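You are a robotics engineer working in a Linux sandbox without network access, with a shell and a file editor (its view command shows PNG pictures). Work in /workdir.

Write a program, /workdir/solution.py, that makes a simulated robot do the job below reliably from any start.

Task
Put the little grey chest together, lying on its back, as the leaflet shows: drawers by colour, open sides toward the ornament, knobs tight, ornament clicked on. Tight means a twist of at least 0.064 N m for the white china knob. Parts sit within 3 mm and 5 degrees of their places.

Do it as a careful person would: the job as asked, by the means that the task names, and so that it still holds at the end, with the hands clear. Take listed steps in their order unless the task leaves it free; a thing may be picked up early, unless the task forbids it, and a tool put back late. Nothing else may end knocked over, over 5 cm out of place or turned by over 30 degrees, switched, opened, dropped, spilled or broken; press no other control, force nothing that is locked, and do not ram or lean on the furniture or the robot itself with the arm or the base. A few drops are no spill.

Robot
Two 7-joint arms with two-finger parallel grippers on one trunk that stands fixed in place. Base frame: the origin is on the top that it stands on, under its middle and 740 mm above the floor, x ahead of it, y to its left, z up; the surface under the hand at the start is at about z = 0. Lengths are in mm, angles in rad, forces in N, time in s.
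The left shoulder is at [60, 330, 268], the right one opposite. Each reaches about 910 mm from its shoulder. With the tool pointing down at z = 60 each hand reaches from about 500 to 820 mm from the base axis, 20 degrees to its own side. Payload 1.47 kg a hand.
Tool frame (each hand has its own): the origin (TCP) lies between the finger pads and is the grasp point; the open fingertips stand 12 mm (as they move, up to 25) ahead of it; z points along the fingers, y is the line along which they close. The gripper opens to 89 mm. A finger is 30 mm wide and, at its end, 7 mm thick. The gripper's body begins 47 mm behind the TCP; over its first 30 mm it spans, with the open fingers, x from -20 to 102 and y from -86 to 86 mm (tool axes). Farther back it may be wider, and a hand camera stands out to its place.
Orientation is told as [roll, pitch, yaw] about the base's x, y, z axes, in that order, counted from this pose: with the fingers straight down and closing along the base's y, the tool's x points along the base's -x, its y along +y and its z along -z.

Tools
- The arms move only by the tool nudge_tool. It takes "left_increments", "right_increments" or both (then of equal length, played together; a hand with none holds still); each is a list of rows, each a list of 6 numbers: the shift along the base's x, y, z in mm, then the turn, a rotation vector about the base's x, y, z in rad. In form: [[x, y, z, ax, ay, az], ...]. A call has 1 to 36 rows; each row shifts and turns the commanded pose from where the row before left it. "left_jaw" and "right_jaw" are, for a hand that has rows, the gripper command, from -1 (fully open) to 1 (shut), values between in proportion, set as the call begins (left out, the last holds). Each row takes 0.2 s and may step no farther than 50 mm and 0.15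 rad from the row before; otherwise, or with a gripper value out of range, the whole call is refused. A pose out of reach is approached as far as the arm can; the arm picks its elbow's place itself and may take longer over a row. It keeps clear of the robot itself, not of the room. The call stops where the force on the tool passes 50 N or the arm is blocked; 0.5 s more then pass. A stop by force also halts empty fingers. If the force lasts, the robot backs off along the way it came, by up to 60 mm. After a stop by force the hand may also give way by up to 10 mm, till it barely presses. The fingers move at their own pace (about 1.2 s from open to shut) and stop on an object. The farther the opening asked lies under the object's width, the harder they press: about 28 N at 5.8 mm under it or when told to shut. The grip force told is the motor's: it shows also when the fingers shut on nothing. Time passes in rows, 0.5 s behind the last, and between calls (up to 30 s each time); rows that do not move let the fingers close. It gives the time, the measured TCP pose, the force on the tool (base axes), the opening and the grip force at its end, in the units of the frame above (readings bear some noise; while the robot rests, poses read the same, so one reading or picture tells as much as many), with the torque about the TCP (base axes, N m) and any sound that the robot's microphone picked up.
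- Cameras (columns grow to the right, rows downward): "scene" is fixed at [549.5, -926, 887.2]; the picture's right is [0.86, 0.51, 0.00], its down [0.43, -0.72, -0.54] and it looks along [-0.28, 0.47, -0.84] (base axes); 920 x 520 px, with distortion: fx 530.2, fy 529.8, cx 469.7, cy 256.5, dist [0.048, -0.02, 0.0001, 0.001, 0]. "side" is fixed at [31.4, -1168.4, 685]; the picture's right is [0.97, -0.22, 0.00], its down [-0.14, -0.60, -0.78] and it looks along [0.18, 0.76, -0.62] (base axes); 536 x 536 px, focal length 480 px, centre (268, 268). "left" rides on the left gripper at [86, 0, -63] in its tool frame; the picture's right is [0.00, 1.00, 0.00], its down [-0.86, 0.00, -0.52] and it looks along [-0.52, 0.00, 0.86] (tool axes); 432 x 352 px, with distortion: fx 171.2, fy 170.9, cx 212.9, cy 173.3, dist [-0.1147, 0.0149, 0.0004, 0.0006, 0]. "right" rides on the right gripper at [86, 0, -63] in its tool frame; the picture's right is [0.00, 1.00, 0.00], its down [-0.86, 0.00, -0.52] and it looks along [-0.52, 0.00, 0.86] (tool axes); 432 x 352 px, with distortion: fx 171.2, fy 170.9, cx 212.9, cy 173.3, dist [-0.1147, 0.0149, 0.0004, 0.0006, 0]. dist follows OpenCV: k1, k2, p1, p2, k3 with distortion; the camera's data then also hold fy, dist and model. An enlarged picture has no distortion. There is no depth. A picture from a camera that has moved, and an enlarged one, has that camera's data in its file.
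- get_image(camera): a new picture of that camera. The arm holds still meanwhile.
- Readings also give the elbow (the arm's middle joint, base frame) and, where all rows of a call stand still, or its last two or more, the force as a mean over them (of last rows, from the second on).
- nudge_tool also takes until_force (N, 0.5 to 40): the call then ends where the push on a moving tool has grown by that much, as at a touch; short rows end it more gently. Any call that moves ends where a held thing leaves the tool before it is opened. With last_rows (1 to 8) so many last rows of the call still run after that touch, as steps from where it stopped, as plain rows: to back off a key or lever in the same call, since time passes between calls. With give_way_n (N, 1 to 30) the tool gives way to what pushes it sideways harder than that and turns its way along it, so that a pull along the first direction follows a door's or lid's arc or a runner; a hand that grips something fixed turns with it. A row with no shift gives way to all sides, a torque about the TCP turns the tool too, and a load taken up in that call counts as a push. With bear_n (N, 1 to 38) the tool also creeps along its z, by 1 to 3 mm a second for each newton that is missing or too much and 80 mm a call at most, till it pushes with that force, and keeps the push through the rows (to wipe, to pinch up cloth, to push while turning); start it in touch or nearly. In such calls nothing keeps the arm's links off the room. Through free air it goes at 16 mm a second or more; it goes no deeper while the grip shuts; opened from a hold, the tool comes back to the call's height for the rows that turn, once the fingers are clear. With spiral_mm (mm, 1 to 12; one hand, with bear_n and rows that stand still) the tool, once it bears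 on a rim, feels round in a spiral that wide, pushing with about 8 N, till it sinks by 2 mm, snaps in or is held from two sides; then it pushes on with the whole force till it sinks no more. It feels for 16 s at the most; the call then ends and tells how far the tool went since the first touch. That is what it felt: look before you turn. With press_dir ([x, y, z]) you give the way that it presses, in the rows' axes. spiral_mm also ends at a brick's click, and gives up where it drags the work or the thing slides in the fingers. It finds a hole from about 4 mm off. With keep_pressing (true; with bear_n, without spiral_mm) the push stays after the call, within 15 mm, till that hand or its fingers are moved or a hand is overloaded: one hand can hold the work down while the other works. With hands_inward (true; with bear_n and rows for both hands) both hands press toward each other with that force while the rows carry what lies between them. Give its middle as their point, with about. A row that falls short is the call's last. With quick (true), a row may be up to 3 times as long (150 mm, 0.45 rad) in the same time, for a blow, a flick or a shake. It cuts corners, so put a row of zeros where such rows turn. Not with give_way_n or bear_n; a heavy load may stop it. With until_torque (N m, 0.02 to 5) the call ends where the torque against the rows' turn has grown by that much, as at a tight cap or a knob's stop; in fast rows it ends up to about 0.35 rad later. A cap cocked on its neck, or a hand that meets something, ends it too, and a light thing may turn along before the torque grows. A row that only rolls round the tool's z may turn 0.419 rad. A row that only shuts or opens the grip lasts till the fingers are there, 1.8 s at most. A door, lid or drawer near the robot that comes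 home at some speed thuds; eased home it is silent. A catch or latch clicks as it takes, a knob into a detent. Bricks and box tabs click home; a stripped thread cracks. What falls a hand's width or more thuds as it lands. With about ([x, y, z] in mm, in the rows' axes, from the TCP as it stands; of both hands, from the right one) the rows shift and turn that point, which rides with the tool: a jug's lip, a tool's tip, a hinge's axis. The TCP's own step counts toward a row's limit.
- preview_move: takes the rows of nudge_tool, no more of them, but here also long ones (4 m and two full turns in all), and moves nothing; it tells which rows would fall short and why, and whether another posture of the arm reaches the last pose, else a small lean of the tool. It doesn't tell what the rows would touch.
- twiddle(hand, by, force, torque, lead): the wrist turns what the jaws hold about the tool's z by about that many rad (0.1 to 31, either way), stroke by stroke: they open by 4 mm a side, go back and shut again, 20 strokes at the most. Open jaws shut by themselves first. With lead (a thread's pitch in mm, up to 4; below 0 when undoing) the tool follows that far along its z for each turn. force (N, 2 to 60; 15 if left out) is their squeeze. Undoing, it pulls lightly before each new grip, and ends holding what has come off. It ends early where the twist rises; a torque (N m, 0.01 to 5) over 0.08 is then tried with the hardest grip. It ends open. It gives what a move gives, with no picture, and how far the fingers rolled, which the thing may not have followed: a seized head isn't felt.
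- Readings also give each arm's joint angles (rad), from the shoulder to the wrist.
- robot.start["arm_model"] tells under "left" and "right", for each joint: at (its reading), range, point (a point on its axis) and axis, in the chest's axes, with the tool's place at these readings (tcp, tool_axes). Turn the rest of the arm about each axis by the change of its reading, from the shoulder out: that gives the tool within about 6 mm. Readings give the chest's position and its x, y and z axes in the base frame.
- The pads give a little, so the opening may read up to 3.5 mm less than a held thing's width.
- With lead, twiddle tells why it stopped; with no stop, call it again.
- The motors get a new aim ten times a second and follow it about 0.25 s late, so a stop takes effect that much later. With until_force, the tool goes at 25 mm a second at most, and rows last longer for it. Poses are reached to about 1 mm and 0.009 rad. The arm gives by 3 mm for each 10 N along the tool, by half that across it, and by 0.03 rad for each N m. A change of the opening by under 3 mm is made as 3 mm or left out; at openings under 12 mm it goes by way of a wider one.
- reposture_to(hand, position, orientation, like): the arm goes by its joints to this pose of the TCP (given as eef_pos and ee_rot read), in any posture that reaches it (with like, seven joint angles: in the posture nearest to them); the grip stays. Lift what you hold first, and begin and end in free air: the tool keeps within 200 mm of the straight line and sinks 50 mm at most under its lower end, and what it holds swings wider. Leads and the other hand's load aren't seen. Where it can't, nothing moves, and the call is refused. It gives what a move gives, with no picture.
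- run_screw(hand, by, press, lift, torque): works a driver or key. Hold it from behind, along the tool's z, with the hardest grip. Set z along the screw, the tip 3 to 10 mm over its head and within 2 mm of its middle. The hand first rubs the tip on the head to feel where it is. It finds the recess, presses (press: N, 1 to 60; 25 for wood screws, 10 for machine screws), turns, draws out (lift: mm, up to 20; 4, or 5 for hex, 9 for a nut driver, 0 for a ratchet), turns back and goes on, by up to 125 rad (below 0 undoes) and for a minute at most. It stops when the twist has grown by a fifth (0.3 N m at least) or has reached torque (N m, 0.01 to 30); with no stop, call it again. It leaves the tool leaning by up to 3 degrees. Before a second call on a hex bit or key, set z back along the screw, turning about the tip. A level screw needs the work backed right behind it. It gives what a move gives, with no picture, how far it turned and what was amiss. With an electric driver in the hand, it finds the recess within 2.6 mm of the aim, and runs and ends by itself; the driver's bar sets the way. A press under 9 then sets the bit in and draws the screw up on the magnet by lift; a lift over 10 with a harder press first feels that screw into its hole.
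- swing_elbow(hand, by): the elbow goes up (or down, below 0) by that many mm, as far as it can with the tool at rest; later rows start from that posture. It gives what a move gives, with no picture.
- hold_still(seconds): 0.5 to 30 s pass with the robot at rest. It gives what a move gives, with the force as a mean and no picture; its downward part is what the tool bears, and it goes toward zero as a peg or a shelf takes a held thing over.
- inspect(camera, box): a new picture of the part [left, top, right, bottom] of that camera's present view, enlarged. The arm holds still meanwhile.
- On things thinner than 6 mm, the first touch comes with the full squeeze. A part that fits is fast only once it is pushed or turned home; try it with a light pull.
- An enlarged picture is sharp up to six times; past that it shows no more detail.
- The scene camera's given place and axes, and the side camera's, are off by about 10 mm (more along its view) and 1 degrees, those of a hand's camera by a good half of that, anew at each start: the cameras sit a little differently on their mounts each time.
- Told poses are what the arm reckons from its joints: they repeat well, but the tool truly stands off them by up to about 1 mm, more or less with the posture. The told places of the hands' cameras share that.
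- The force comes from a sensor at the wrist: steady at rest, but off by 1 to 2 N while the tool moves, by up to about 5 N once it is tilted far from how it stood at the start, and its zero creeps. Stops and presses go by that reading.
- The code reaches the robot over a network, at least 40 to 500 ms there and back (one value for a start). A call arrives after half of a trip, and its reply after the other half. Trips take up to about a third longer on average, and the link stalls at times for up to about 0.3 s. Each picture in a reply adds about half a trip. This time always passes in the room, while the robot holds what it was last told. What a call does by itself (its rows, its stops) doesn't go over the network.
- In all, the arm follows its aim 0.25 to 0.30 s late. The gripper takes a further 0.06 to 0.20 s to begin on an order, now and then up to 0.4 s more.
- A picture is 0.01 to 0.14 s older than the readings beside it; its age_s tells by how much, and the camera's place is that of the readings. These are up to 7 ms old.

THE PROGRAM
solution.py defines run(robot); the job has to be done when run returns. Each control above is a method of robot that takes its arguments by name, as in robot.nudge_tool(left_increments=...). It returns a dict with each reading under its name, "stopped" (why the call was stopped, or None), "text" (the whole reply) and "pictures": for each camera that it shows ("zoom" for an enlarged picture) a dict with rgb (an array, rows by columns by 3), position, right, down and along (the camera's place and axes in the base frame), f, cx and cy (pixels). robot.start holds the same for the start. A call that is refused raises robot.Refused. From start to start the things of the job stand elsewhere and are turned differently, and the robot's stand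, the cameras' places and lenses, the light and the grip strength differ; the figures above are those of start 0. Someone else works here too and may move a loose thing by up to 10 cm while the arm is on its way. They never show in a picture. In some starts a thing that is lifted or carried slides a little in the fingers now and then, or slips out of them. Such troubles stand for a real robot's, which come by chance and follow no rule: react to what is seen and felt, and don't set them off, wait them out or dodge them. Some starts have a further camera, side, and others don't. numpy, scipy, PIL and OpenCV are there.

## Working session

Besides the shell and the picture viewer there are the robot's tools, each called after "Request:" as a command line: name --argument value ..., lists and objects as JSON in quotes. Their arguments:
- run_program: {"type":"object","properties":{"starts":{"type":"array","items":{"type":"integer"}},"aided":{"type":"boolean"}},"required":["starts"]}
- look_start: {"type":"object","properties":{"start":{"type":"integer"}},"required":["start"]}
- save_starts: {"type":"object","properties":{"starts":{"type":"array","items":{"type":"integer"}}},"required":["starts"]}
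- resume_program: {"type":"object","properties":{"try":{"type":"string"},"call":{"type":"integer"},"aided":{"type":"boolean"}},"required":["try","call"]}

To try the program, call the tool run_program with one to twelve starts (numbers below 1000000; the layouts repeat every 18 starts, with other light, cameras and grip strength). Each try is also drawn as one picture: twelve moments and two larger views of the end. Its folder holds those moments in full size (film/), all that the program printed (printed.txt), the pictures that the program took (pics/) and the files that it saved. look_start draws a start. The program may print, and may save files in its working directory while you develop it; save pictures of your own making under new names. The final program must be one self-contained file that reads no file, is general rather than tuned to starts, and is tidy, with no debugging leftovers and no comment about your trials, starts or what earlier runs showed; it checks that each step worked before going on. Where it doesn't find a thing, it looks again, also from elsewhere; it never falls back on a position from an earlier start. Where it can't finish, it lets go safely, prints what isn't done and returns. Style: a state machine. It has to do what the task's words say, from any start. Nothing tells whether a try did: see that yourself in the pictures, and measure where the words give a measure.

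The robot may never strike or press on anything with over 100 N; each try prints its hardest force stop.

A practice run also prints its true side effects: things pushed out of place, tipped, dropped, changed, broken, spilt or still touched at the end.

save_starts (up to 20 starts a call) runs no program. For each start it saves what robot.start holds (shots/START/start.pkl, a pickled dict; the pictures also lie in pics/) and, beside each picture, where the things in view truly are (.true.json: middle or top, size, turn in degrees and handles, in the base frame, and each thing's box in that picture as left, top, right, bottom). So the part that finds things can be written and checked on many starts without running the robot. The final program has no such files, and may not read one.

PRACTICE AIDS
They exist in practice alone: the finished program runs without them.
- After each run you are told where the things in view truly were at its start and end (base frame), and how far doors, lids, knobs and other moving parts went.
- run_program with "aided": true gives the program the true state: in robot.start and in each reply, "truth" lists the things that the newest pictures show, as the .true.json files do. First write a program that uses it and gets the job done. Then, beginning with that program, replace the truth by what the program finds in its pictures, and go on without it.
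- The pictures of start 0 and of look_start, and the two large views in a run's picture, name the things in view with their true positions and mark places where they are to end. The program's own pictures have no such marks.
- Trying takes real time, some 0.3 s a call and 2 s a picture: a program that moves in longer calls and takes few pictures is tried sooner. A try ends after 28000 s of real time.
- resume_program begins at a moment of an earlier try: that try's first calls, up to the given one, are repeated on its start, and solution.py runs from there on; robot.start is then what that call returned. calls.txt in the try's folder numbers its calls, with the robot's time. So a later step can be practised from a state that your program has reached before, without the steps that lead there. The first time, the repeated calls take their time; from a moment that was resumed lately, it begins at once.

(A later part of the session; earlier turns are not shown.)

Request:
run_program --starts '[1,2,4,8,10,11,15,16]'

```text
start 1: the program ran to its end; ended at 4534 s after 1890 calls; force stops 0; side effects: none; picture: runs/034_start1/film.png
truly, at the start (base frame, mm): little grey chest middle [296.0, 204.0, 39.0], turned -84.0 degrees; long divider middle [447.0, -2.0, 41.0], turned -72.0 degrees; short divider middle [371.0, -27.0, 41.0], turned -72.0 degrees; short divider middle [409.0, -15.0, 41.0], turned -72.0 degrees; small pink drawer middle [442.0, 444.0, 40.0], turned -110.0 degrees; small yellow drawer middle [209.0, 439.0, 40.0], turned -24.0 degrees; small green drawer middle [311.0, 519.0, 40.0], turned -94.0 degrees; small teal drawer middle [383.0, 565.0, 40.0], turned -175.0 degrees; small blue drawer middle [175.0, 532.0, 40.0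], turned 6.0 degrees; small purple drawer middle [360.0, 415.0, 40.0], turned -69.0 degrees; white china knob middle [94.0, 217.0, 13.0], turned -6.0 degrees; white china knob middle [47.0, 109.0, 13.0], turned 45.0 degrees; white china knob middle [260.0, -131.0, 13.0], turned 138.0 degrees; white china knob middle [251.0, 40.0, 13.0], turned -95.0 degrees; white china knob middle [195.0, 51.0, 13.0], turned -119.0 degrees; white china knob middle [262.0, -26.0, 13.0], turned 14.0 degrees
truly, at the end (base frame, mm): little grey chest middle [296.0, 204.0, 39.0], turned -84.0 degrees; long divider middle [289.0, 204.0, 38.0], turned -84.0 degrees; short divider middle [292.0, 172.0, 38.0], turned 6.0 degrees; short divider middle [286.0, 235.0, 38.0], turned 6.0 degrees; small pink drawer middle [311.0, 270.0, 45.0], turned -83.0 degrees; small yellow drawer middle [317.0, 206.0, 45.0], turned -84.0 degrees; small green drawer middle [323.0, 143.0, 45.0], turned -84.0 degrees; small teal drawer middle [255.0, 264.0, 45.0], turned -84.0 degrees; small blue drawer middle [261.0, 201.0, 45.0], turned -85.0 degrees; small purple drawer middle [268.0, 137.0, 45.0], turned -83.0 degrees; white china knob middle [94.0, 217.0, 13.0], turned -6.0 degrees; white china knob middle [317.0, 206.0, 88.0], turned -40.0 degrees; white china knob middle [268.0, 137.0, 88.0], turned 175.0 degrees; white china knob middle [311.0, 270.0, 88.0], turned -28.0 degrees; white china knob middle [346.0, 166.0, 85.0], turned -91.0 degrees; white china knob middle [323.0, 143.0, 88.0], turned 50.0 degrees
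Not done: blue drawer's knob, teal drawer's knob, 
real time 4714 calls 1890 MB 356 cpu 754

start 2: the program ran to its end; ended at 4252 s after 1958 calls; force stops 0; side effects: none; picture: runs/034_start2/film.png
truly, at the start (base frame, mm): little grey chest middle [288.0, 216.0, 39.0], turned 0.0 degrees; long divider middle [465.0, -21.0, 41.0], turned -101.0 degrees; short divider middle [387.0, -6.0, 41.0], turned -101.0 degrees; short divider middle [426.0, -14.0, 41.0], turned -101.0 degrees; small pink drawer middle [457.0, 410.0, 40.0], turned 30.0 degrees; small yellow drawer middle [139.0, 470.0, 40.0], turned -20.0 degrees; small green drawer middle [349.0, 522.0, 40.0], turned 33.0 degrees; small teal drawer middle [514.0, 507.0, 40.0], turned -15.0 degrees; small blue drawer middle [249.0, 533.0, 40.0], turned -107.0 degrees; small purple drawer middle [350.0, 369.0, 40.0], turned -30.0 degrees; white china knob middle [188.0, 2.0, 13.0], turned -124.0 degrees; white china knob middle [135.0, -19.0, 13.0], turned -145.0 degrees; white china knob middle [298.0, -102.0, 13.0], turned -24.0 degrees; white china knob middle [207.0, 66.0, 13.0], turned -165.0 degrees; white china knob middle [310.0, -26.0, 13.0], turned -98.0 degrees; white china knob middle [269.0, 33.0, 13.0], turned 170.0 degrees
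truly, at the end (base frame, mm): little grey chest middle [289.0, 218.0, 39.0], turned 0.0 degrees; long divider middle [289.0, 210.0, 38.0], turned 0.0 degrees; short divider middle [321.0, 211.0, 38.0], turned -90.0 degrees; short divider middle [256.0, 211.0, 38.0], turned -90.0 degrees; small pink drawer middle [224.0, 238.0, 45.0], turned 0.0 degrees; small yellow drawer middle [289.0, 238.0, 45.0], turned 0.0 degrees; small green drawer middle [353.0, 239.0, 45.0], turned 1.0 degrees; small teal drawer middle [224.0, 182.0, 45.0], turned 0.0 degrees; small blue drawer middle [288.0, 182.0, 45.0], turned 0.0 degrees; small purple drawer middle [352.0, 183.0, 45.0], turned 0.0 degrees; white china knob middle [353.0, 239.0, 88.0], turned -63.0 degrees; white china knob middle [135.0, -19.0, 13.0], turned -145.0 degrees; white china knob middle [252.0, 223.0, 85.0], turned 49.0 degrees; white china knob middle [207.0, 66.0, 13.0], turned -165.0 degrees; white china knob middle [310.0, -26.0, 13.0], turned -98.0 degrees; white china knob middle [289.0, 238.0, 88.0], turned -115.0 degrees
Not done: pink drawer's knob, purple drawer's knob
real time 4521 calls 1958 MB 363 cpu 1026

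start 4: the program ran to its end; ended at 3168 s after 1161 calls; force stops 0; side effects: none; picture: runs/034_start4/film.png
truly, at the start (base frame, mm): little grey chest middle [329.0, -251.0, 39.0], turned -90.0 degrees; long divider middle [447.0, -540.0, 41.0], turned -85.0 degrees; short divider middle [367.0, -547.0, 41.0], turned -85.0 degrees; short divider middle [407.0, -544.0, 41.0], turned -85.0 degrees; small pink drawer middle [431.0, -93.0, 40.0], turned 88.0 degrees; small yellow drawer middle [113.0, -218.0, 40.0], turned -45.0 degrees; small green drawer middle [208.0, -57.0, 40.0], turned -102.0 degrees; small teal drawer middle [331.0, 43.0, 40.0], turned 128.0 degrees; small blue drawer middle [109.0, -84.0, 40.0], turned 71.0 degrees; small purple drawer middle [345.0, -40.0, 40.0], turned -86.0 degrees; white china knob middle [185.0, -365.0, 13.0], turned 172.0 degrees; white china knob middle [115.0, -511.0, 13.0], turned 10.0 degrees; white china knob middle [162.0, -558.0, 13.0], turned 99.0 degrees; white china knob middle [302.0, -396.0, 13.0], turned 131.0 degrees; white china knob middle [218.0, -493.0, 13.0], turned -85.0 degrees; white china knob middle [307.0, -611.0, 13.0], turned -28.0 degrees
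truly, at the end (base frame, mm): little grey chest middle [329.0, -251.0, 39.0], turned -90.0 degrees; long divider middle [323.0, -251.0, 38.0], turned -90.0 degrees; short divider middle [322.0, -219.0, 38.0], turned 0.0 degrees; short divider middle [322.0, -284.0, 38.0], turned 0.0 degrees; small pink drawer middle [351.0, -187.0, 45.0], turned -90.0 degrees; small yellow drawer middle [350.0, -252.0, 45.0], turned -90.0 degrees; small green drawer middle [350.0, -315.0, 45.0], turned -90.0 degrees; small teal drawer middle [295.0, -188.0, 45.0], turned -89.0 degrees; small blue drawer middle [294.0, -252.0, 45.0], turned -90.0 degrees; small purple drawer middle [294.0, -315.0, 45.0], turned -90.0 degrees; white china knob middle [294.0, -315.0, 88.0], turned 115.0 degrees; white china knob middle [294.0, -252.0, 88.0], turned -110.0 degrees; white china knob middle [351.0, -187.0, 88.0], turned -170.0 degrees; white china knob middle [295.0, -188.0, 88.0], turned -108.0 degrees; white china knob middle [350.0, -252.0, 88.0], turned 104.0 degrees; white china knob middle [350.0, -315.0, 88.0], turned 32.0 degrees
The chest is put together.
real time 3048 calls 1161 MB 316 cpu 185

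start 8: the program ran to its end; ended at 3268 s after 1053 calls; force stops 1, the hardest at 50 N; side effects: none; picture: runs/034_start8/film.png
truly, at the start (base frame, mm): little grey chest middle [323.0, -251.0, 39.0], turned -176.0 degrees; long divider middle [415.0, -448.0, 41.0], turned -56.0 degrees; short divider middle [348.0, -492.0, 41.0], turned -56.0 degrees; short divider middle [382.0, -470.0, 41.0], turned -56.0 degrees; small pink drawer middle [417.0, -104.0, 40.0], turned -69.0 degrees; small yellow drawer middle [84.0, -163.0, 40.0], turned -133.0 degrees; small green drawer middle [198.0, -76.0, 40.0], turned 107.0 degrees; small teal drawer middle [301.0, 44.0, 40.0], turned -92.0 degrees; small blue drawer middle [165.0, 37.0, 40.0], turned -11.0 degrees; small purple drawer middle [307.0, -92.0, 40.0], turned -107.0 degrees; white china knob middle [166.0, -451.0, 13.0], turned -136.0 degrees; white china knob middle [131.0, -536.0, 13.0], turned 53.0 degrees; white china knob middle [200.0, -651.0, 13.0], turned 177.0 degrees; white china knob middle [151.0, -385.0, 13.0], turned -2.0 degrees; white china knob middle [272.0, -402.0, 13.0], turned -77.0 degrees; white china knob middle [251.0, -536.0, 13.0], turned -92.0 degrees
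truly, at the end (base frame, mm): little grey chest middle [323.0, -253.0, 39.0], turned -177.0 degrees; long divider middle [323.0, -246.0, 38.0], turned 3.0 degrees; short divider middle [291.0, -248.0, 38.0], turned -87.0 degrees; short divider middle [355.0, -244.0, 38.0], turned -87.0 degrees; small pink drawer middle [389.0, -270.0, 45.0], turned -176.0 degrees; small yellow drawer middle [325.0, -273.0, 45.0], turned -177.0 degrees; small green drawer middle [260.0, -278.0, 45.0], turned -177.0 degrees; small teal drawer middle [386.0, -214.0, 45.0], turned -176.0 degrees; small blue drawer middle [321.0, -218.0, 45.0], turned -176.0 degrees; small purple drawer middle [257.0, -222.0, 45.0], turned -176.0 degrees; white china knob middle [257.0, -222.0, 88.0], turned -101.0 degrees; white china knob middle [321.0, -218.0, 88.0], turned -63.0 degrees; white china knob middle [389.0, -270.0, 88.0], turned -119.0 degrees; white china knob middle [325.0, -273.0, 88.0], turned 33.0 degrees; white china knob middle [386.0, -214.0, 88.0], turned -103.0 degrees; white china knob middle [260.0, -278.0, 88.0], turned -58.0 degrees
The chest is put together.
real time 3138 calls 1053 MB 301 cpu 262

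start 10: the program ran to its end; ended at 3857 s after 1728 calls; force stops 0; side effects: none; picture: runs/034_start10/film.png
truly, at the start (base frame, mm): little grey chest middle [318.0, 32.0, 39.0], turned -89.0 degrees; long divider middle [423.0, -205.0, 41.0], turned -96.0 degrees; short divider middle [344.0, -197.0, 41.0], turned -96.0 degrees; short divider middle [384.0, -201.0, 41.0], turned -96.0 degrees; small pink drawer middle [428.0, 203.0, 40.0], turned -84.0 degrees; small yellow drawer middle [121.0, 143.0, 40.0], turned -125.0 degrees; small green drawer middle [382.0, 346.0, 40.0], turned -40.0 degrees; small teal drawer middle [533.0, 303.0, 40.0], turned -11.0 degrees; small blue drawer middle [293.0, 302.0, 40.0], turned 157.0 degrees; small purple drawer middle [325.0, 217.0, 40.0], turned -157.0 degrees; white china knob middle [90.0, -46.0, 13.0], turned -140.0 degrees; white china knob middle [34.0, -112.0, 13.0], turned -1.0 degrees; white china knob middle [226.0, -281.0, 13.0], turned -146.0 degrees; white china knob middle [181.0, -59.0, 13.0], turned 103.0 degrees; white china knob middle [182.0, -130.0, 13.0], turned 87.0 degrees; white china knob middle [373.0, -312.0, 13.0], turned -17.0 degrees
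truly, at the end (base frame, mm): little grey chest middle [318.0, 32.0, 39.0], turned -89.0 degrees; long divider middle [310.0, 32.0, 38.0], turned -89.0 degrees; short divider middle [310.0, 64.0, 38.0], turned 1.0 degrees; short divider middle [311.0, 0.0, 38.0], turned 1.0 degrees; small pink drawer middle [339.0, 96.0, 45.0], turned -89.0 degrees; small yellow drawer middle [339.0, 32.0, 45.0], turned -89.0 degrees; small green drawer middle [339.0, -31.0, 45.0], turned -88.0 degrees; small teal drawer middle [282.0, 95.0, 45.0], turned -89.0 degrees; small blue drawer middle [283.0, 32.0, 45.0], turned -90.0 degrees; small purple drawer middle [284.0, -32.0, 45.0], turned -89.0 degrees; white china knob middle [90.0, -46.0, 13.0], turned -140.0 degrees; white china knob middle [34.0, -112.0, 13.0], turned -1.0 degrees; white china knob middle [339.0, -31.0, 88.0], turned -114.0 degrees; white china knob middle [181.0, -59.0, 13.0], turned 103.0 degrees; white china knob middle [182.0, -130.0, 13.0], turned 87.0 degrees; white china knob middle [382.0, 95.0, 84.0], turned 104.0 degrees
Not done: yellow drawer's knob, pink drawer's knob
real time 4067 calls 1728 MB 341 cpu 814

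start 11: the program ran to its end; ended at 2288 s after 753 calls; force stops 0; side effects: none; picture: runs/034_start11/film.png
truly, at the start (base frame, mm): little grey chest middle [320.0, 79.0, 39.0], turned 178.0 degrees; long divider middle [425.0, -235.0, 41.0], turned -90.0 degrees; short divider middle [345.0, -235.0, 41.0], turned -90.0 degrees; short divider middle [385.0, -235.0, 41.0], turned -90.0 degrees; small pink drawer middle [447.0, 225.0, 40.0], turned -153.0 degrees; small yellow drawer middle [147.0, 208.0, 40.0], turned -123.0 degrees; small green drawer middle [346.0, 309.0, 40.0], turned 96.0 degrees; small teal drawer middle [456.0, 364.0, 40.0], turned -155.0 degrees; small blue drawer middle [227.0, 303.0, 40.0], turned 127.0 degrees; small purple drawer middle [279.0, 214.0, 40.0], turned -88.0 degrees; white china knob middle [192.0, -175.0, 13.0], turned -141.0 degrees; white china knob middle [181.0, -244.0, 13.0], turned -103.0 degrees; white china knob middle [222.0, -323.0, 13.0], turned -145.0 degrees; white china knob middle [195.0, -120.0, 13.0], turned -135.0 degrees; white china knob middle [365.0, -105.0, 13.0], turned -156.0 degrees; white china knob middle [341.0, -380.0, 13.0], turned -166.0 degrees
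truly, at the end (base frame, mm): little grey chest middle [319.0, 79.0, 39.0], turned 178.0 degrees; long divider middle [319.0, 86.0, 38.0], turned -2.0 degrees; short divider middle [351.0, 85.0, 38.0], turned -92.0 degrees; short divider middle [287.0, 87.0, 38.0], turned -92.0 degrees; small pink drawer middle [382.0, 55.0, 45.0], turned 177.0 degrees; small yellow drawer middle [318.0, 58.0, 45.0], turned 179.0 degrees; small green drawer middle [254.0, 60.0, 45.0], turned 179.0 degrees; small teal drawer middle [384.0, 111.0, 45.0], turned 178.0 degrees; small blue drawer middle [320.0, 114.0, 45.0], turned 178.0 degrees; small purple drawer middle [256.0, 116.0, 45.0], turned 179.0 degrees; white china knob middle [382.0, 55.0, 88.0], turned -114.0 degrees; white china knob middle [318.0, 58.0, 88.0], turned -73.0 degrees; white china knob middle [256.0, 116.0, 88.0], turned 94.0 degrees; white china knob middle [384.0, 111.0, 88.0], turned -106.0 degrees; white china knob middle [320.0, 114.0, 88.0], turned -123.0 degrees; white china knob middle [254.0, 60.0, 88.0], turned -84.0 degrees
The chest is put together.
real time 2397 calls 753 MB 257 cpu 97

start 15: the program ran to its end; ended at 3106 s after 1163 calls; force stops 0; side effects: none; picture: runs/034_start15/film.png
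truly, at the start (base frame, mm): little grey chest middle [306.0, -59.0, 39.0], turned 4.0 degrees; long divider middle [425.0, -373.0, 41.0], turned -89.0 degrees; short divider middle [345.0, -374.0, 41.0], turned -89.0 degrees; short divider middle [385.0, -373.0, 41.0], turned -89.0 degrees; small pink drawer middle [376.0, 131.0, 40.0], turned -81.0 degrees; small yellow drawer middle [135.0, 26.0, 40.0], turned -64.0 degrees; small green drawer middle [270.0, 224.0, 40.0], turned -13.0 degrees; small teal drawer middle [524.0, 227.0, 40.0], turned -40.0 degrees; small blue drawer middle [93.0, 170.0, 40.0], turned 161.0 degrees; small purple drawer middle [240.0, 116.0, 40.0], turned 51.0 degrees; white china knob middle [155.0, -145.0, 13.0], turned -49.0 degrees; white china knob middle [221.0, -274.0, 13.0], turned 97.0 degrees; white china knob middle [218.0, -331.0, 13.0], turned 155.0 degrees; white china knob middle [303.0, -185.0, 13.0], turned 55.0 degrees; white china knob middle [263.0, -256.0, 13.0], turned 84.0 degrees; white china knob middle [228.0, -380.0, 13.0], turned -116.0 degrees
truly, at the end (base frame, mm): little grey chest middle [306.0, -57.0, 39.0], turned 3.0 degrees; long divider middle [307.0, -64.0, 38.0], turned 3.0 degrees; short divider middle [275.0, -66.0, 38.0], turned -87.0 degrees; short divider middle [338.0, -63.0, 38.0], turned -87.0 degrees; small pink drawer middle [242.0, -40.0, 45.0], turned 4.0 degrees; small yellow drawer middle [305.0, -37.0, 45.0], turned 3.0 degrees; small green drawer middle [369.0, -33.0, 45.0], turned 3.0 degrees; small teal drawer middle [244.0, -96.0, 45.0], turned 4.0 degrees; small blue drawer middle [308.0, -92.0, 45.0], turned 3.0 degrees; small purple drawer middle [372.0, -89.0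, 45.0], turned 4.0 degrees; white china knob middle [372.0, -89.0, 88.0], turned 44.0 degrees; white china knob middle [369.0, -33.0, 88.0], turned 66.0 degrees; white china knob middle [242.0, -40.0, 88.0], turned 99.0 degrees; white china knob middle [159.0, 110.0, 12.0], turned 90.0 degrees; white china knob middle [263.0, -256.0, 13.0], turned 84.0 degrees; white china knob middle [305.0, -37.0, 88.0], turned 97.0 degrees
Not done: blue drawer's knob, teal drawer's knob, 
real time 3334 calls 1163 MB 299 cpu 545

start 16: the program ran to its end; ended at 3821 s after 1981 calls; force stops 0; side effects: none; picture: runs/034_start16/film.png
truly, at the start (base frame, mm): little grey chest middle [351.0, -273.0, 39.0], turned 78.0 degrees; long divider middle [427.0, -592.0, 41.0], turned -103.0 degrees; short divider middle [349.0, -574.0, 41.0], turned -103.0 degrees; short divider middle [388.0, -583.0, 41.0], turned -103.0 degrees; small pink drawer middle [441.0, -71.0, 40.0], turned -113.0 degrees; small yellow drawer middle [42.0, -118.0, 40.0], turned 121.0 degrees; small green drawer middle [249.0, -74.0, 40.0], turned -8.0 degrees; small teal drawer middle [371.0, 32.0, 40.0], turned -140.0 degrees; small blue drawer middle [147.0, -51.0, 40.0], turned -77.0 degrees; small purple drawer middle [334.0, -62.0, 40.0], turned -115.0 degrees; white china knob middle [161.0, -391.0, 13.0], turned 17.0 degrees; white china knob middle [152.0, -453.0, 13.0], turned 0.0 degrees; white china knob middle [215.0, -443.0, 13.0], turned -175.0 degrees; white china knob middle [202.0, -313.0, 13.0], turned -115.0 degrees; white china knob middle [221.0, -508.0, 13.0], turned -94.0 degrees; white china knob middle [152.0, -548.0, 13.0], turned -107.0 degrees
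truly, at the end (base frame, mm): little grey chest middle [352.0, -273.0, 39.0], turned 78.0 degrees; long divider middle [359.0, -274.0, 38.0], turned -102.0 degrees; short divider middle [352.0, -305.0, 38.0], turned -12.0 degrees; short divider middle [365.0, -243.0, 38.0], turned -12.0 degrees; small pink drawer middle [318.0, -331.0, 45.0], turned 78.0 degrees; small yellow drawer middle [331.0, -269.0, 45.0], turned 78.0 degrees; small green drawer middle [345.0, -205.0, 45.0], turned 78.0 degrees; small teal drawer middle [372.0, -343.0, 45.0], turned 78.0 degrees; small blue drawer middle [386.0, -280.0, 45.0], turned 78.0 degrees; small purple drawer middle [400.0, -217.0, 45.0], turned 79.0 degrees; white china knob middle [331.0, -269.0, 88.0], turned -65.0 degrees; white china knob middle [386.0, -280.0, 88.0], turned 125.0 degrees; white china knob middle [318.0, -331.0, 88.0], turned -8.0 degrees; white china knob middle [372.0, -343.0, 88.0], turned -125.0 degrees; white china knob middle [345.0, -205.0, 88.0], turned -15.0 degrees; white china knob middle [400.0, -217.0, 88.0], turned -11.0 degrees
Not done: ornament
real time 4258 calls 1981 MB 447 cpu 283
```

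```bash
cd /workdir; for s in 1 2 4 8 10 11 15 16; do echo "=== $s"; grep -E "DROP|examined|!!!|drag" runs/034_start$s/notes.txt | cut -c1-150 | awk '/DROP/{f=1} f' | uniq -c | head -34; done
```

```text
=== 1
      1    DROP blue drawer's knob [353. 173.   0.]
      1 !!! CARRY: the blue drawer's knob left the fingers
      1    examined False 6 4 [347. 165.  87.] False False
      1    examined False 5 4 [574.  20.  12.] False False
      1    examined False 5 4 [513. 191.  12.] False False
      1    examined False 6 4 [506. 303.  12.] False False
      1    examined False 8 4 [515.  76.  12.] False False
      1    examined False 12 4 [513.  35.  12.] False False
      1 !!! FIND_PART: the blue drawer's knob is not in sight
      1    examined False 6 4 [347. 164.  87.] False False
      1    examined False 6 4 [508. 170.  12.] False False
      1    examined False 6 4 [507. 312.  12.] False False
      1    examined False 6 4 [567.   5.  12.] False False
      1    examined False 3 3 [-22. 339.  12.] False False
      1    examined False 12 4 [504.  41.  12.] False False
      1 !!! FIND_PART: the blue drawer's knob is not in sight
      1    examined False 6 4 [347. 165.  87.] False False
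      1    examined False 6 4 [510. 177.  12.] False False
      1    examined False 6 4 [521. 324.  12.] False False
      1    examined False 6 4 [580.  10.  12.] False False
      1    examined False 4 3 [-24. 326.  12.] False False
      1    examined False 12 4 [504.  42.  12.] False False
      1 !!! FIND_PART: the blue drawer's knob is not in sight
      1    examined False 6 4 [347. 165.  87.] False False
      1    examined False 6 4 [506. 166.  12.] False False
      1    examined False 6 4 [506. 303.  12.] False False
      1    examined False 6 4 [561.  14.  12.] False False
      1    examined False 4 3 [-28. 327.  12.] False False
      1    examined False 12 4 [503.   6.  12.] False False
      1 !!! FIND_PART: the blue drawer's knob is not in sight
      1    examined False 6 4 [347. 166.  87.] False False
      1    examined False 6 4 [508. 167.  12.] False False
      1    examined False 6 4 [560.   9.  12.] False False
      1    examined False 6 4 [507. 305.  12.] False False
=== 2
      1    DROP yellow drawer's knob [356. 203.   0.]
      1 !!! CARRY: the yellow drawer's knob left the fingers
      1    examined True 6 4 [330. 171.  87.] [329.4 171.5  86.9] [1. 0. 0.]
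      1 !!! PICK: what lies there does not look like the yellow drawer's knob
      1    examined True 6 4 [312.  50.  12.] [310.7  49.5  12.5] [ 0.  0. -1.]
      1 !!! PICK: the yellow drawer's knob is not where it was
      1    examined True 6 4 [196. -95.  12.] [194.7 -95.8  12.2] [0.97 0.   0.25]
      1    DROP pink drawer's knob [253. 216.   0.]
      1 !!! CARRY: the pink drawer's knob left the fingers
      1    examined False 6 4 [242. 217.  88.] False False
      1    examined False 3 3 [-31. 331.  12.] False False
      1    examined False 8 4 [514. 218.  12.] False False
      1    examined False 8 4 [514. 357.  12.] False False
      1    examined False 11 4 [525.  55.  12.] False False
      1 !!! FIND_PART: the pink drawer's knob is not in sight
      1    examined False 6 4 [244. 223.  87.] False False
      1    examined False 8 4 [521. 233.  12.] False False
      1    examined False 8 4 [514. 360.  12.] False False
      1    examined False 3 3 [-32. 331.  12.] False False
      1    examined False 12 4 [526.  53.  12.] False False
      1 !!! FIND_PART: the pink drawer's knob is not in sight
      1    examined False 6 4 [253. 223.  87.] False False
      1    examined False 3 3 [-31. 330.  12.] False False
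      1    examined False 8 4 [521. 231.  12.] False False
      1    examined False 3 2 [-48.  57.  12.] False False
      1    examined False 11 4 [514. 359.  12.] False False
      1    examined False 10 4 [515.  92.  12.] False False
      1 !!! FIND_PART: the pink drawer's knob is not in sight
      1    examined False 6 4 [242. 224.  88.] False False
      1    examined False 3 3 [-34. 329.  12.] False False
      1    examined False 8 4 [516. 219.  12.] False False
      1    examined False 8 4 [514. 364.  12.] False False
      1    examined False 11 4 [515.  90.  12.] False False
      1 !!! FIND_PART: the pink drawer's knob is not in sight
=== 4
      1    DROP yellow drawer's knob [ 332. -211.    0.]
      1 !!! CARRY: the yellow drawer's knob left the fingers
      1    examined True 6 4 [ 324. -201.   88.] [ 324.2 -200.4   87.5] [0. 0. 1.]
      1    DROP ornament [ 338. -222.    0.]
      1 !!! CARRY: the ornament left the fingers
      1    examined True 6 4 [ 367. -230.   81.] [ 349.2 -217.4  107.1] [-0.    0.04 -1.  ]
      1 !!! PICK: no hand has room to take the ornament
      1    drag left [ 349. -217.  154.] [ 1. 40.  0.]
      1    examined True 6 4 [ 368. -197.   81.] [ 350.  -197.3  107.2] [0.   0.03 1.  ]
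=== 8
      1    DROP green drawer's knob [ 378. -272.    0.]
      1 !!! CARRY: the green drawer's knob left the fingers
      1    examined False 5 4 [ 216. -326.   88.] False False
      1    examined False 6 4 [ 515. -337.   12.] False False
      1    examined True 6 4 [ 299. -459.   12.] [ 299.9 -455.7   11.9] [1. 0. 0.]
      1 !!! PICK: no hand has room to take the green drawer's knob
      1    drag right [ 300. -456.   65.] [-33. -23.   0.]
      1    examined True 6 4 [ 283. -472.   12.] [ 282.9 -472.4   12.5] [ 0.  0. -1.]
      1    DROP ornament [ 284. -308.    0.]
      1 !!! CARRY: the ornament left the fingers
      1    examined True 6 4 [ 282. -315.   81.] [ 282.9 -316.4   84.1] [ 0.03  0.26 -0.97]
      1 !!! PICK: no hand has room to take the ornament
      1    drag left [ 278. -304.  127.] [-37. -14.   0.]
      1    examined True 6 4 [ 281. -319.   81.] [ 282.2 -319.5   84.8] [-0.04 -0.51 -0.86]
      1 !!! PICK: no hand has room to take the ornament
      1    drag right [ 281. -317.  131.] [38. 13.  0.]
      1    examined True 6 4 [ 283. -314.   81.] [ 282.5 -313.5   82.8] [0.   0.53 0.85]
      1 !!! PICK: no hand has room to take the ornament
      1    drag right [ 282. -310.  128.] [ 30. -27.   0.]
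      1    examined True 6 4 [ 283. -313.   81.] [ 283.4 -313.5   82.8] [-0.    0.51 -0.86]
      1 !!! PICK: no hand has room to take the ornament
      1    drag right [ 284. -322.  126.] [-25. -31.   0.]
      1    examined True 6 4 [ 284. -313.   81.] [ 283.2 -313.6   82.8] [ 0.   -0.51 -0.86]
      1 !!! PICK: no hand has room to take the ornament
      1    drag right [ 283. -311.  129.] [  4. -40.   0.]
      1    examined True 6 4 [ 287. -326.   81.] [ 283.  -317.4   83.7] [0.11 0.04 0.99]
=== 10
      1    DROP yellow drawer's knob [346. 108.   0.]
      1 !!! CARRY: the yellow drawer's knob left the fingers
      1    examined False 6 4 [381.  94.  88.] False False
      1    examined False 6 4 [491. 147.  12.] False False
      1    examined False 6 4 [482.  10.  12.] False False
      1    examined False 6 4 [487. 100.  12.] False False
      1    examined False 4 3 [-31. 329.  12.] False False
      1    examined False 10 4 [266. 496.  12.] False False
      1 !!! FIND_PART: the yellow drawer's knob is not in sight
      1    examined False 6 4 [381.  94.  88.] False False
      1    examined False 6 4 [480.   7.  12.] False False
      1    examined False 6 4 [483. 145.  12.] False False
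      1    examined False 6 4 [484.  99.  12.] False False
      1    examined False 4 3 [-32. 324.  12.] False False
      1    examined False 4 3 [ 625. -179.   12.] False False
      1 !!! FIND_PART: the yellow drawer's knob is not in sight
      1    examined False 6 4 [384.  97.  87.] False False
      1    examined False 6 4 [484. 142.  12.] False False
      1    examined False 6 4 [480.  11.  12.] False False
      1    examined False 6 4 [488.  96.  12.] False False
      1    examined False 3 3 [-29. 341.  12.] False False
      1    examined False 12 4 [485. -45.  12.] False False
      1 !!! FIND_PART: the yellow drawer's knob is not in sight
      1    examined False 6 4 [381.  94.  88.] False False
      1    examined False 6 4 [483. 148.  12.] False False
      1    examined False 6 4 [478.  11.  12.] False False
      1    examined False 6 4 [491.  95.  12.] False False
      1    examined False 3 3 [-32. 343.  12.] False False
      1    examined False 11 4 [ 481. -195.   12.] False False
      1 !!! FIND_PART: the yellow drawer's knob is not in sight
      1    examined False 6 4 [381.  94.  88.] False False
      1    examined False 6 4 [483. 157.  12.] False False
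      1    examined False 6 4 [480.   8.  12.] False False
      1    examined False 6 4 [488.  99.  12.] False False
=== 11
=== 15
      1    DROP green drawer's knob [231. -31.   0.]
      1 !!! CARRY: the green drawer's knob left the fingers
      1    examined False 6 4 [ 472. -212.   12.] False False
      1    examined False 6 4 [ 467. -238.   12.] False False
      1    examined False 4 3 [-37. 324.  12.] False False
      1    examined False 7 4 [501. -72.  12.] False False
      1    examined False 7 4 [509.  76.  12.] False False
      1    examined False 8 4 [ 477. -277.   12.] False False
      1    examined True 2 1 [-54.  26.  12.] [-34.5  13.7  11.9] [1. 0. 0.]
      1 !!! PICK: no hand has room to take the green drawer's knob
      1 !!! DRAG: no hand gets at the green drawer's knob
      1    examined True 4 2 [21. 94. 12.] [15.7 94.6 12.2] [0.97 0.   0.25]
      1 !!! PICK: the left arm cannot go down from this posture
      1    DROP blue drawer's knob [284. -90.   0.]
      1 !!! CARRY: the blue drawer's knob left the fingers
      1    examined True 6 4 [ 349. -152.   12.] [ 348.1 -151.5   12.5] [ 0.  0. -1.]
      1 !!! PICK: what lies there does not look like the blue drawer's knob
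      1    examined True 6 4 [155. 114.  12.] [161.  110.   12.5] [ 0.  0. -1.]
=== 16
      1    DROP yellow drawer's knob [ 308. -322.    0.]
      1 !!! CARRY: the yellow drawer's knob left the fingers
      1    examined True 6 4 [ 335. -303.   88.] [ 341.  -302.1   87.2] [0.97 0.   0.25]
      1    DROP purple drawer's knob [ 331. -301.    0.]
      1 !!! CARRY: the purple drawer's knob left the fingers
      1    examined True 6 4 [ 334. -300.   88.] [ 334.4 -300.2   87.5] [0. 0. 1.]
      1    DROP blue drawer's knob [ 316. -243.    0.]
      1 !!! CARRY: the blue drawer's knob left the fingers
      1    examined True 6 4 [ 319. -242.   88.] [ 319.5 -242.5   87.5] [0. 0. 1.]
      2 !!! PICK: the left arm cannot go down from this posture
      1 !!! PICK: the right hand fell short: stopped in row 9 (right hand): the force on the tool changed by as much as was asked; the commanded pose now lies
      1    DROP ornament [ 365. -243.    0.]
      1 !!! CARRY: the ornament left the fingers
      1    examined True 6 4 [ 358. -252.   86.] [ 357.5 -252.3   86.7] [ 0. -1. -0.]
      1 !!! PICK: no hand has room to take the ornament
      1    drag right [ 358. -252.  139.] [ 8. 39.  0.]
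      1    examined True 6 4 [ 364. -216.   86.] [ 364.  -215.2   87. ] [0. 1. 0.]
     11 !!! BACK_OFF: the ornament does not go in
```

```bash
cd /workdir; for s in 1 2 10; do echo "=== $s"; n=$(grep -n "examined False" runs/034_start$s/notes.txt | head -1 | cut -d: -f1); sed -n "$((n-8)),$((n))p" runs/034_start$s/notes.txt | cut -c1-230; done; echo === 15; tail -22 runs/034_start15/notes.txt | cut -c1-230; cat runs/034_start15/printed.txt | tail -5; echo === 8;  grep -E "DROP|examined|!!!|drag" runs/034_start8/notes.txt | tail -12 | cut -c1-200; echo === 4; grep -E "DROP|examined|!!!|drag" runs/034_start4/notes.txt | tail -5 | cut -c1-200; echo === 16; n=$(grep -n "drag right" runs/034_start16/notes.txt | head -1 | cut -d: -f1); sed -n "$n,$((n+50))p" runs/034_start16/notes.txt | cut -c1-200
```

```text
=== 1
[1515s n509 c504 r1492] CARRY blue drawer's knob
   DROP blue drawer's knob [353. 173.   0.]
!!! CARRY: the blue drawer's knob left the fingers
[1524s n513 c508 r1498] RECOVER blue drawer's knob
[1524s n513 c508 r1498] FIND_PART blue drawer's knob
   find blue drawer's knob [(0.73, 0.58, 49, [0.0, 0.0, -1.0]), (0.59, 0.57, 48, [0.0, 0.0, 1.0]), (0.57, 0.73, 49, [1.0, 0.0, 0.3]), (0.56, 0.71, 48, [1.0, 0.0, 0.0])]
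   find blue drawer's knob [(0.59, 0.64, 25, [1.0, 0.0, 0.0]), (0.42, 0.75, 18, [1.0, 0.0, 0.3])]
   knob [(0.46, 6, [1.0, 0.0, 0.3]), (0.45, -1, [0.0, 0.0, -1.0]), (0.45, -2, [1.0, 0.0, 0.0]), (0.4, -22, [1.0, 0.0, 0.3])]
   examined False 6 4 [347. 165.  87.] False False
=== 2
!!! CARRY: the pink drawer's knob left the fingers
[1496s n664 c654 r1453] RECOVER pink drawer's knob
[1496s n664 c654 r1453] FIND_PART pink drawer's knob
   find pink drawer's knob [(0.72, 0.62, 51, [0.0, 0.0, -1.0]), (0.64, 0.5, 50, [0.0, 0.0, 1.0]), (0.45, 0.6, 49, [1.0, 0.0, 0.3]), (0.45, 0.56, 50, [1.0, 0.0, 0.0])]
   knob [(0.4, -23, [1.0, 0.0, 0.3]), (0.4, -25, [0.0, 0.0, 1.0]), (0.39, -29, [1.0, 0.0, 0.3]), (0.39, -31, [1.0, 0.0, 0.3])]
   knob [(0.46, 5, [0.0, 0.0, -1.0]), (0.43, -9, [1.0, 0.0, 0.3]), (0.41, -18, [1.0, 0.0, 0.3]), (0.41, -20, [1.0, 0.0, 0.0])]
   knob [(0.48, 15, [1.0, 0.0, 0.3]), (0.43, -8, [1.0, 0.0, 0.0]), (0.43, -10, [1.0, 0.0, 0.3]), (0.42, -14, [0.0, 0.0, -1.0])]
   knob [(0.47, 10, [1.0, 0.0, 0.3]), (0.43, -8, [1.0, 0.0, 0.3]), (0.43, -10, [1.0, 0.0, 0.0]), (0.42, -12, [1.0, 0.0, 0.3])]
   examined False 6 4 [242. 217.  88.] False False
=== 10
[922s n401 c401 r963] CARRY yellow drawer's knob
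   DROP yellow drawer's knob [346. 108.   0.]
!!! CARRY: the yellow drawer's knob left the fingers
[930s n405 c405 r971] RECOVER yellow drawer's knob
[930s n405 c405 r971] FIND_PART yellow drawer's knob
   find yellow drawer's knob [(0.77, 0.73, 51, [0.0, 0.0, -1.0]), (0.68, 0.49, 47, [0.0, 0.0, 1.0]), (0.53, 0.61, 50, [1.0, 0.0, 0.0]), (0.52, 0.62, 50, [1.0, 0.0, 0.3])]
   find yellow drawer's knob [(0.5, 0.41, 51, [1.0, 0.0, 0.0])]
   knob [(0.61, 86, [0.0, 0.0, -1.0]), (0.5, 25, [1.0, 0.0, 0.0]), (0.49, 21, [1.0, 0.0, 0.0]), (0.49, 17, [1.0, 0.0, 0.3])]
   examined False 6 4 [381.  94.  88.] False False
=== 15
[2951s n1094 c1087 r3150] PICK blue drawer's knob
   errand right [ 1.34 -0.07 -0.    2.08  0.    1.13 -1.8 ] 28 28 True [148. 110.  12.]
   seen 0.84 28 [-1.501 -0.914  0.     0.     0.    -0.013]
   close 0.86 174 [ 1.117  0.41  -0.547 -0.    -0.     0.011]
   grip 23.6 [0.12 0.03 0.37] [ 0.4  0.4 -0.8]
[2984s n1108 c1101 r3193] SET_ASIDE blue drawer's knob
   aside [-0.55  0.3  -0.2 ] [ 0.   0.4 -0.8] [148. 110.  12.]
[2998s n1115 c1108 r3208] PICK blue drawer's knob
   errand right [ 1.34 -0.07 -0.    2.08  0.    1.13 -1.8 ] 28 28 True [148. 110.  12.]
   seen 0.87 28 [-0.989 -0.774  0.     0.    -0.     0.   ]
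   close 0.84 173 [ 1.015  0.5   -0.456 -0.    -0.    -0.001]
   grip 23.6 [-0.27  0.1   0.07] [ 0.2  0.3 -0.8]
[3031s n1129 c1122 r3248] SET_ASIDE blue drawer's knob
   aside [0.04 0.3  0.  ] [ 0.   0.4 -0.5] [148. 110.  12.]
[3045s n1136 c1129 r3266] PICK blue drawer's knob
   errand right [ 1.34 -0.07 -0.    2.08  0.    1.13 -1.8 ] 28 28 True [148. 110.  12.]
   seen 0.9 28 [-0.823 -1.066  0.    -0.     0.     0.   ]
   close 0.9 175 [ 0.811  0.386 -0.444 -0.     0.    -0.006]
   grip 23.6 [-0.31  0.38  0.37] [ 0.   0.7 -1.2]
[3079s n1150 c1143 r3306] SET_ASIDE blue drawer's knob
   aside [0.17 0.   0.1 ] [ 0.3  0.8 -0.9] [148. 110.  12.]
[3092s n1157 c1150 r3323] FINISH blue drawer's knob
Not done: blue drawer's knob, teal drawer's knob, 
real time 3334 calls 1163 MB 299 cpu 545
=== 8
!!! PICK: no hand has room to take the ornament
   drag right [ 281. -317.  131.] [38. 13.  0.]
   examined True 6 4 [ 283. -314.   81.] [ 282.5 -313.5   82.8] [0.   0.53 0.85]
!!! PICK: no hand has room to take the ornament
   drag right [ 282. -310.  128.] [ 30. -27.   0.]
   examined True 6 4 [ 283. -313.   81.] [ 283.4 -313.5   82.8] [-0.    0.51 -0.86]
!!! PICK: no hand has room to take the ornament
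   drag right [ 284. -322.  126.] [-25. -31.   0.]
   examined True 6 4 [ 284. -313.   81.] [ 283.2 -313.6   82.8] [ 0.   -0.51 -0.86]
!!! PICK: no hand has room to take the ornament
   drag right [ 283. -311.  129.] [  4. -40.   0.]
   examined True 6 4 [ 287. -326.   81.] [ 283.  -317.4   83.7] [0.11 0.04 0.99]
=== 4
!!! CARRY: the ornament left the fingers
   examined True 6 4 [ 367. -230.   81.] [ 349.2 -217.4  107.1] [-0.    0.04 -1.  ]
!!! PICK: no hand has room to take the ornament
   drag left [ 349. -217.  154.] [ 1. 40.  0.]
   examined True 6 4 [ 368. -197.   81.] [ 350.  -197.3  107.2] [0.   0.03 1.  ]
=== 16
   drag right [ 358. -252.  139.] [ 8. 39.  0.]
[2430s n865 c862 r2504] FIND_PART ornament
   find ornament [(0.59, 0.91, 73, [0.0, 1.0, 0.0]), (0.59, 0.91, 73, [0.0, -1.0, 0.0]), (0.49, 0.68, 61, [0.0, 0.0, 1.0])]
   anyhow 5 [(0.93, 143, [-0.0, -1.0, 0.0]), (0.93, 143, [0.0, -1.0, -0.0]), (0.93, 143, [0.0, 1.0, 0.0]), (0.93, 143, [-0.0, 1.0, -0.0])]
   anyhow 5 [(0.93, 143, [-0.0, -1.0, 0.0]), (0.93, 143, [-0.0, 1.0, -0.0]), (0.93, 143, [-0.0, -1.0, 0.0]), (0.93, 143, [0.0, -1.0, -0.0])]
   anyhow 5 [(0.83, 323, [0.0, 1.0, -0.0]), (0.83, 323, [0.0, -1.0, 0.0]), (0.83, 318, [0.0, 1.0, -0.0]), (0.83, 318, [0.0, -1.0, 0.0])]
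   anyhow 5 [(0.82, 312, [0.0, 1.0, 0.0])]
   examined True 6 4 [ 364. -216.   86.] [ 364.  -215.2   87. ] [0. 1. 0.]
[2458s n883 c880 r2540] PICK ornament
   errand left [ 1.02  0.45  0.    1.41  0.    1.28 -0.75] 8 5 True [ 370. -216.   87.]
   seen 0.84 49 [-0.458  1.422  0.    -0.     0.     0.001]
   close 0.93 164 [-0.254  0.753 -1.093 -0.001  0.     0.001]
   grip 12.5 [-0.11 -0.26 -0.12] [ 0.2 -0.3  0. ]
[2518s n899 c896 r2635] SET_ASIDE ornament
   aside [ 0.1   0.25 -1.09] [ 0.3 -0.7  0.4] [454.  50.  11.]
[2537s n907 c904 r2655] PICK ornament
   errand left [ 0.95  0.65 -0.08  1.12 -0.3   1.8   2.44] 11 28 False [454.  50.  11.]
   seen 1.0 42 [ 0.735  0.624  0.    -0.    -0.    -0.003]
   close 0.89 151 [ 0.578 -0.281  0.014  0.     0.     0.003]
   grip 12.5 [-0.36 -0.14 -0.2 ] [ 0.4 -0.6  0.3]
[2563s n921 c918 r2683] HAND_OVER ornament
   grip 22.0 [-0.31  0.19  0.41] [-0.2 -2.1  0.7]
[2590s n936 c933 r2712] CARRY ornament
   chest 0.93 359 [ 0.435  0.234  0.049  0.001 -0.     0.   ]
[2603s n944 c941 r2726] AIM ornament
   held 0 [0.91 1.   0.98 0.91 0.88 0.99] 56 [ 1.093 -0.614 -0.061 -0.    -0.     0.   ] [ 1.399 -0.716 -1.024  0.    -0.001  0.001]
   held 0 [0.92 0.99 0.99 0.97 0.99 0.99] 170 [ 0.566 -0.417 -0.406  0.    -0.002 -0.001] [ 0.69  -0.419 -0.582  0.    -0.005 -0.001]
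   chest 0.93 820 [-0.361  0.395  0.428  0.001 -0.001  0.   ]
[2608s n948 c945 r2733] INSERT ornament
   aimed [-0.2 -0.3  2.2 -4.  -1.  -1.3] [ 0.4 -1.  -0.3] [ 0.11  0.07 -0.01]
   first False [-0.4  0.   0.5 -4.  -3.  -1.3] [ 0.2 -0.7  0.3] [-0.05  0.05  0.01] True
   down [-0.6  0.2  0.5 -4.  -1.  -1.3] [ 0.  -1.   0.2] [0.01 0.02 0.  ] True
[2613s n951 c948 r2739] BACK_OFF ornament
[2614s n952 c949 r2740] AIM ornament
   held 1 [0.86 0.99 0.99 0.97 0.87 0.99] 56 [ 1.062 -0.799 -0.056 -0.    -0.    -0.   ] [ 1.295 -0.873 -1.105  0.    -0.002  0.001]
   held 0 [0.91 1.   1.   0.94 1.   1.  ] 168 [ 0.888 -0.54  -0.246 -0.    -0.001  0.   ] [ 1.395 -0.542 -1.156  0.    -0.006 -0.   ]
   chest 0.91 829 [ 0.06  -0.302  0.51   0.001 -0.001  0.   ]
[2615s n956 c953 r2744] INSERT ornament
   aimed [ 1.   0.2  2.9 -3.  -2.2 -2.7] [ 0.1 -0.8 -0.1] [ 0.1   0.04 -0.01]
   first False [ 0.3  0.5  0.1 -3.  -4.2 -2.7] [ 0.  -1.   0.6] [-0.04 -0.03  0.  ] True
   down [ 0.2  0.6  0.1 -3.  -4.2 -2.7] [-0.3 -1.2  0.9] [-0.02 -0.06  0.  ] True
[2624s n963 c960 r2752] BACK_OFF ornament
[2625s n964 c961 r2754] AIM ornament
   held 1 [0.83 0.99 1.   0.99 0.99 0.99] 56 [-0.214 -0.585 -0.058 -0.     0.     0.001] [ 1.185 -0.648 -0.723  0.    -0.002  0.001]
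   held 1 [0.9  0.98 1.   0.96 1.   0.99] 168 [ 0.789 -0.571 -0.124 -0.    -0.001  0.001] [ 1.063 -0.549 -1.167  0.    -0.006 -0.   ]
   chest 0.92 831 [-0.063  0.187  0.454  0.001 -0.001 -0.   ]
[2626s n968 c965 r2758] INSERT ornament
   aimed [-0.3 -0.9  2.8  5.  -3.5 -2.1] [ 0.3 -1.  -0.2] [ 0.12  0.06 -0.01]
   first False [ 0.2 -0.2  1.4  4.  -1.5 -2.1] [ 0.1 -1.3  0.5] [0.   0.01 0.  ] True
   down [-0.4 -0.1  1.2  4.  -3.5 -2.1] [ 0.3 -0.9  0.7] [-0.02  0.03  0.01] True
[2633s n973 c970 r2765] BACK_OFF ornament
```

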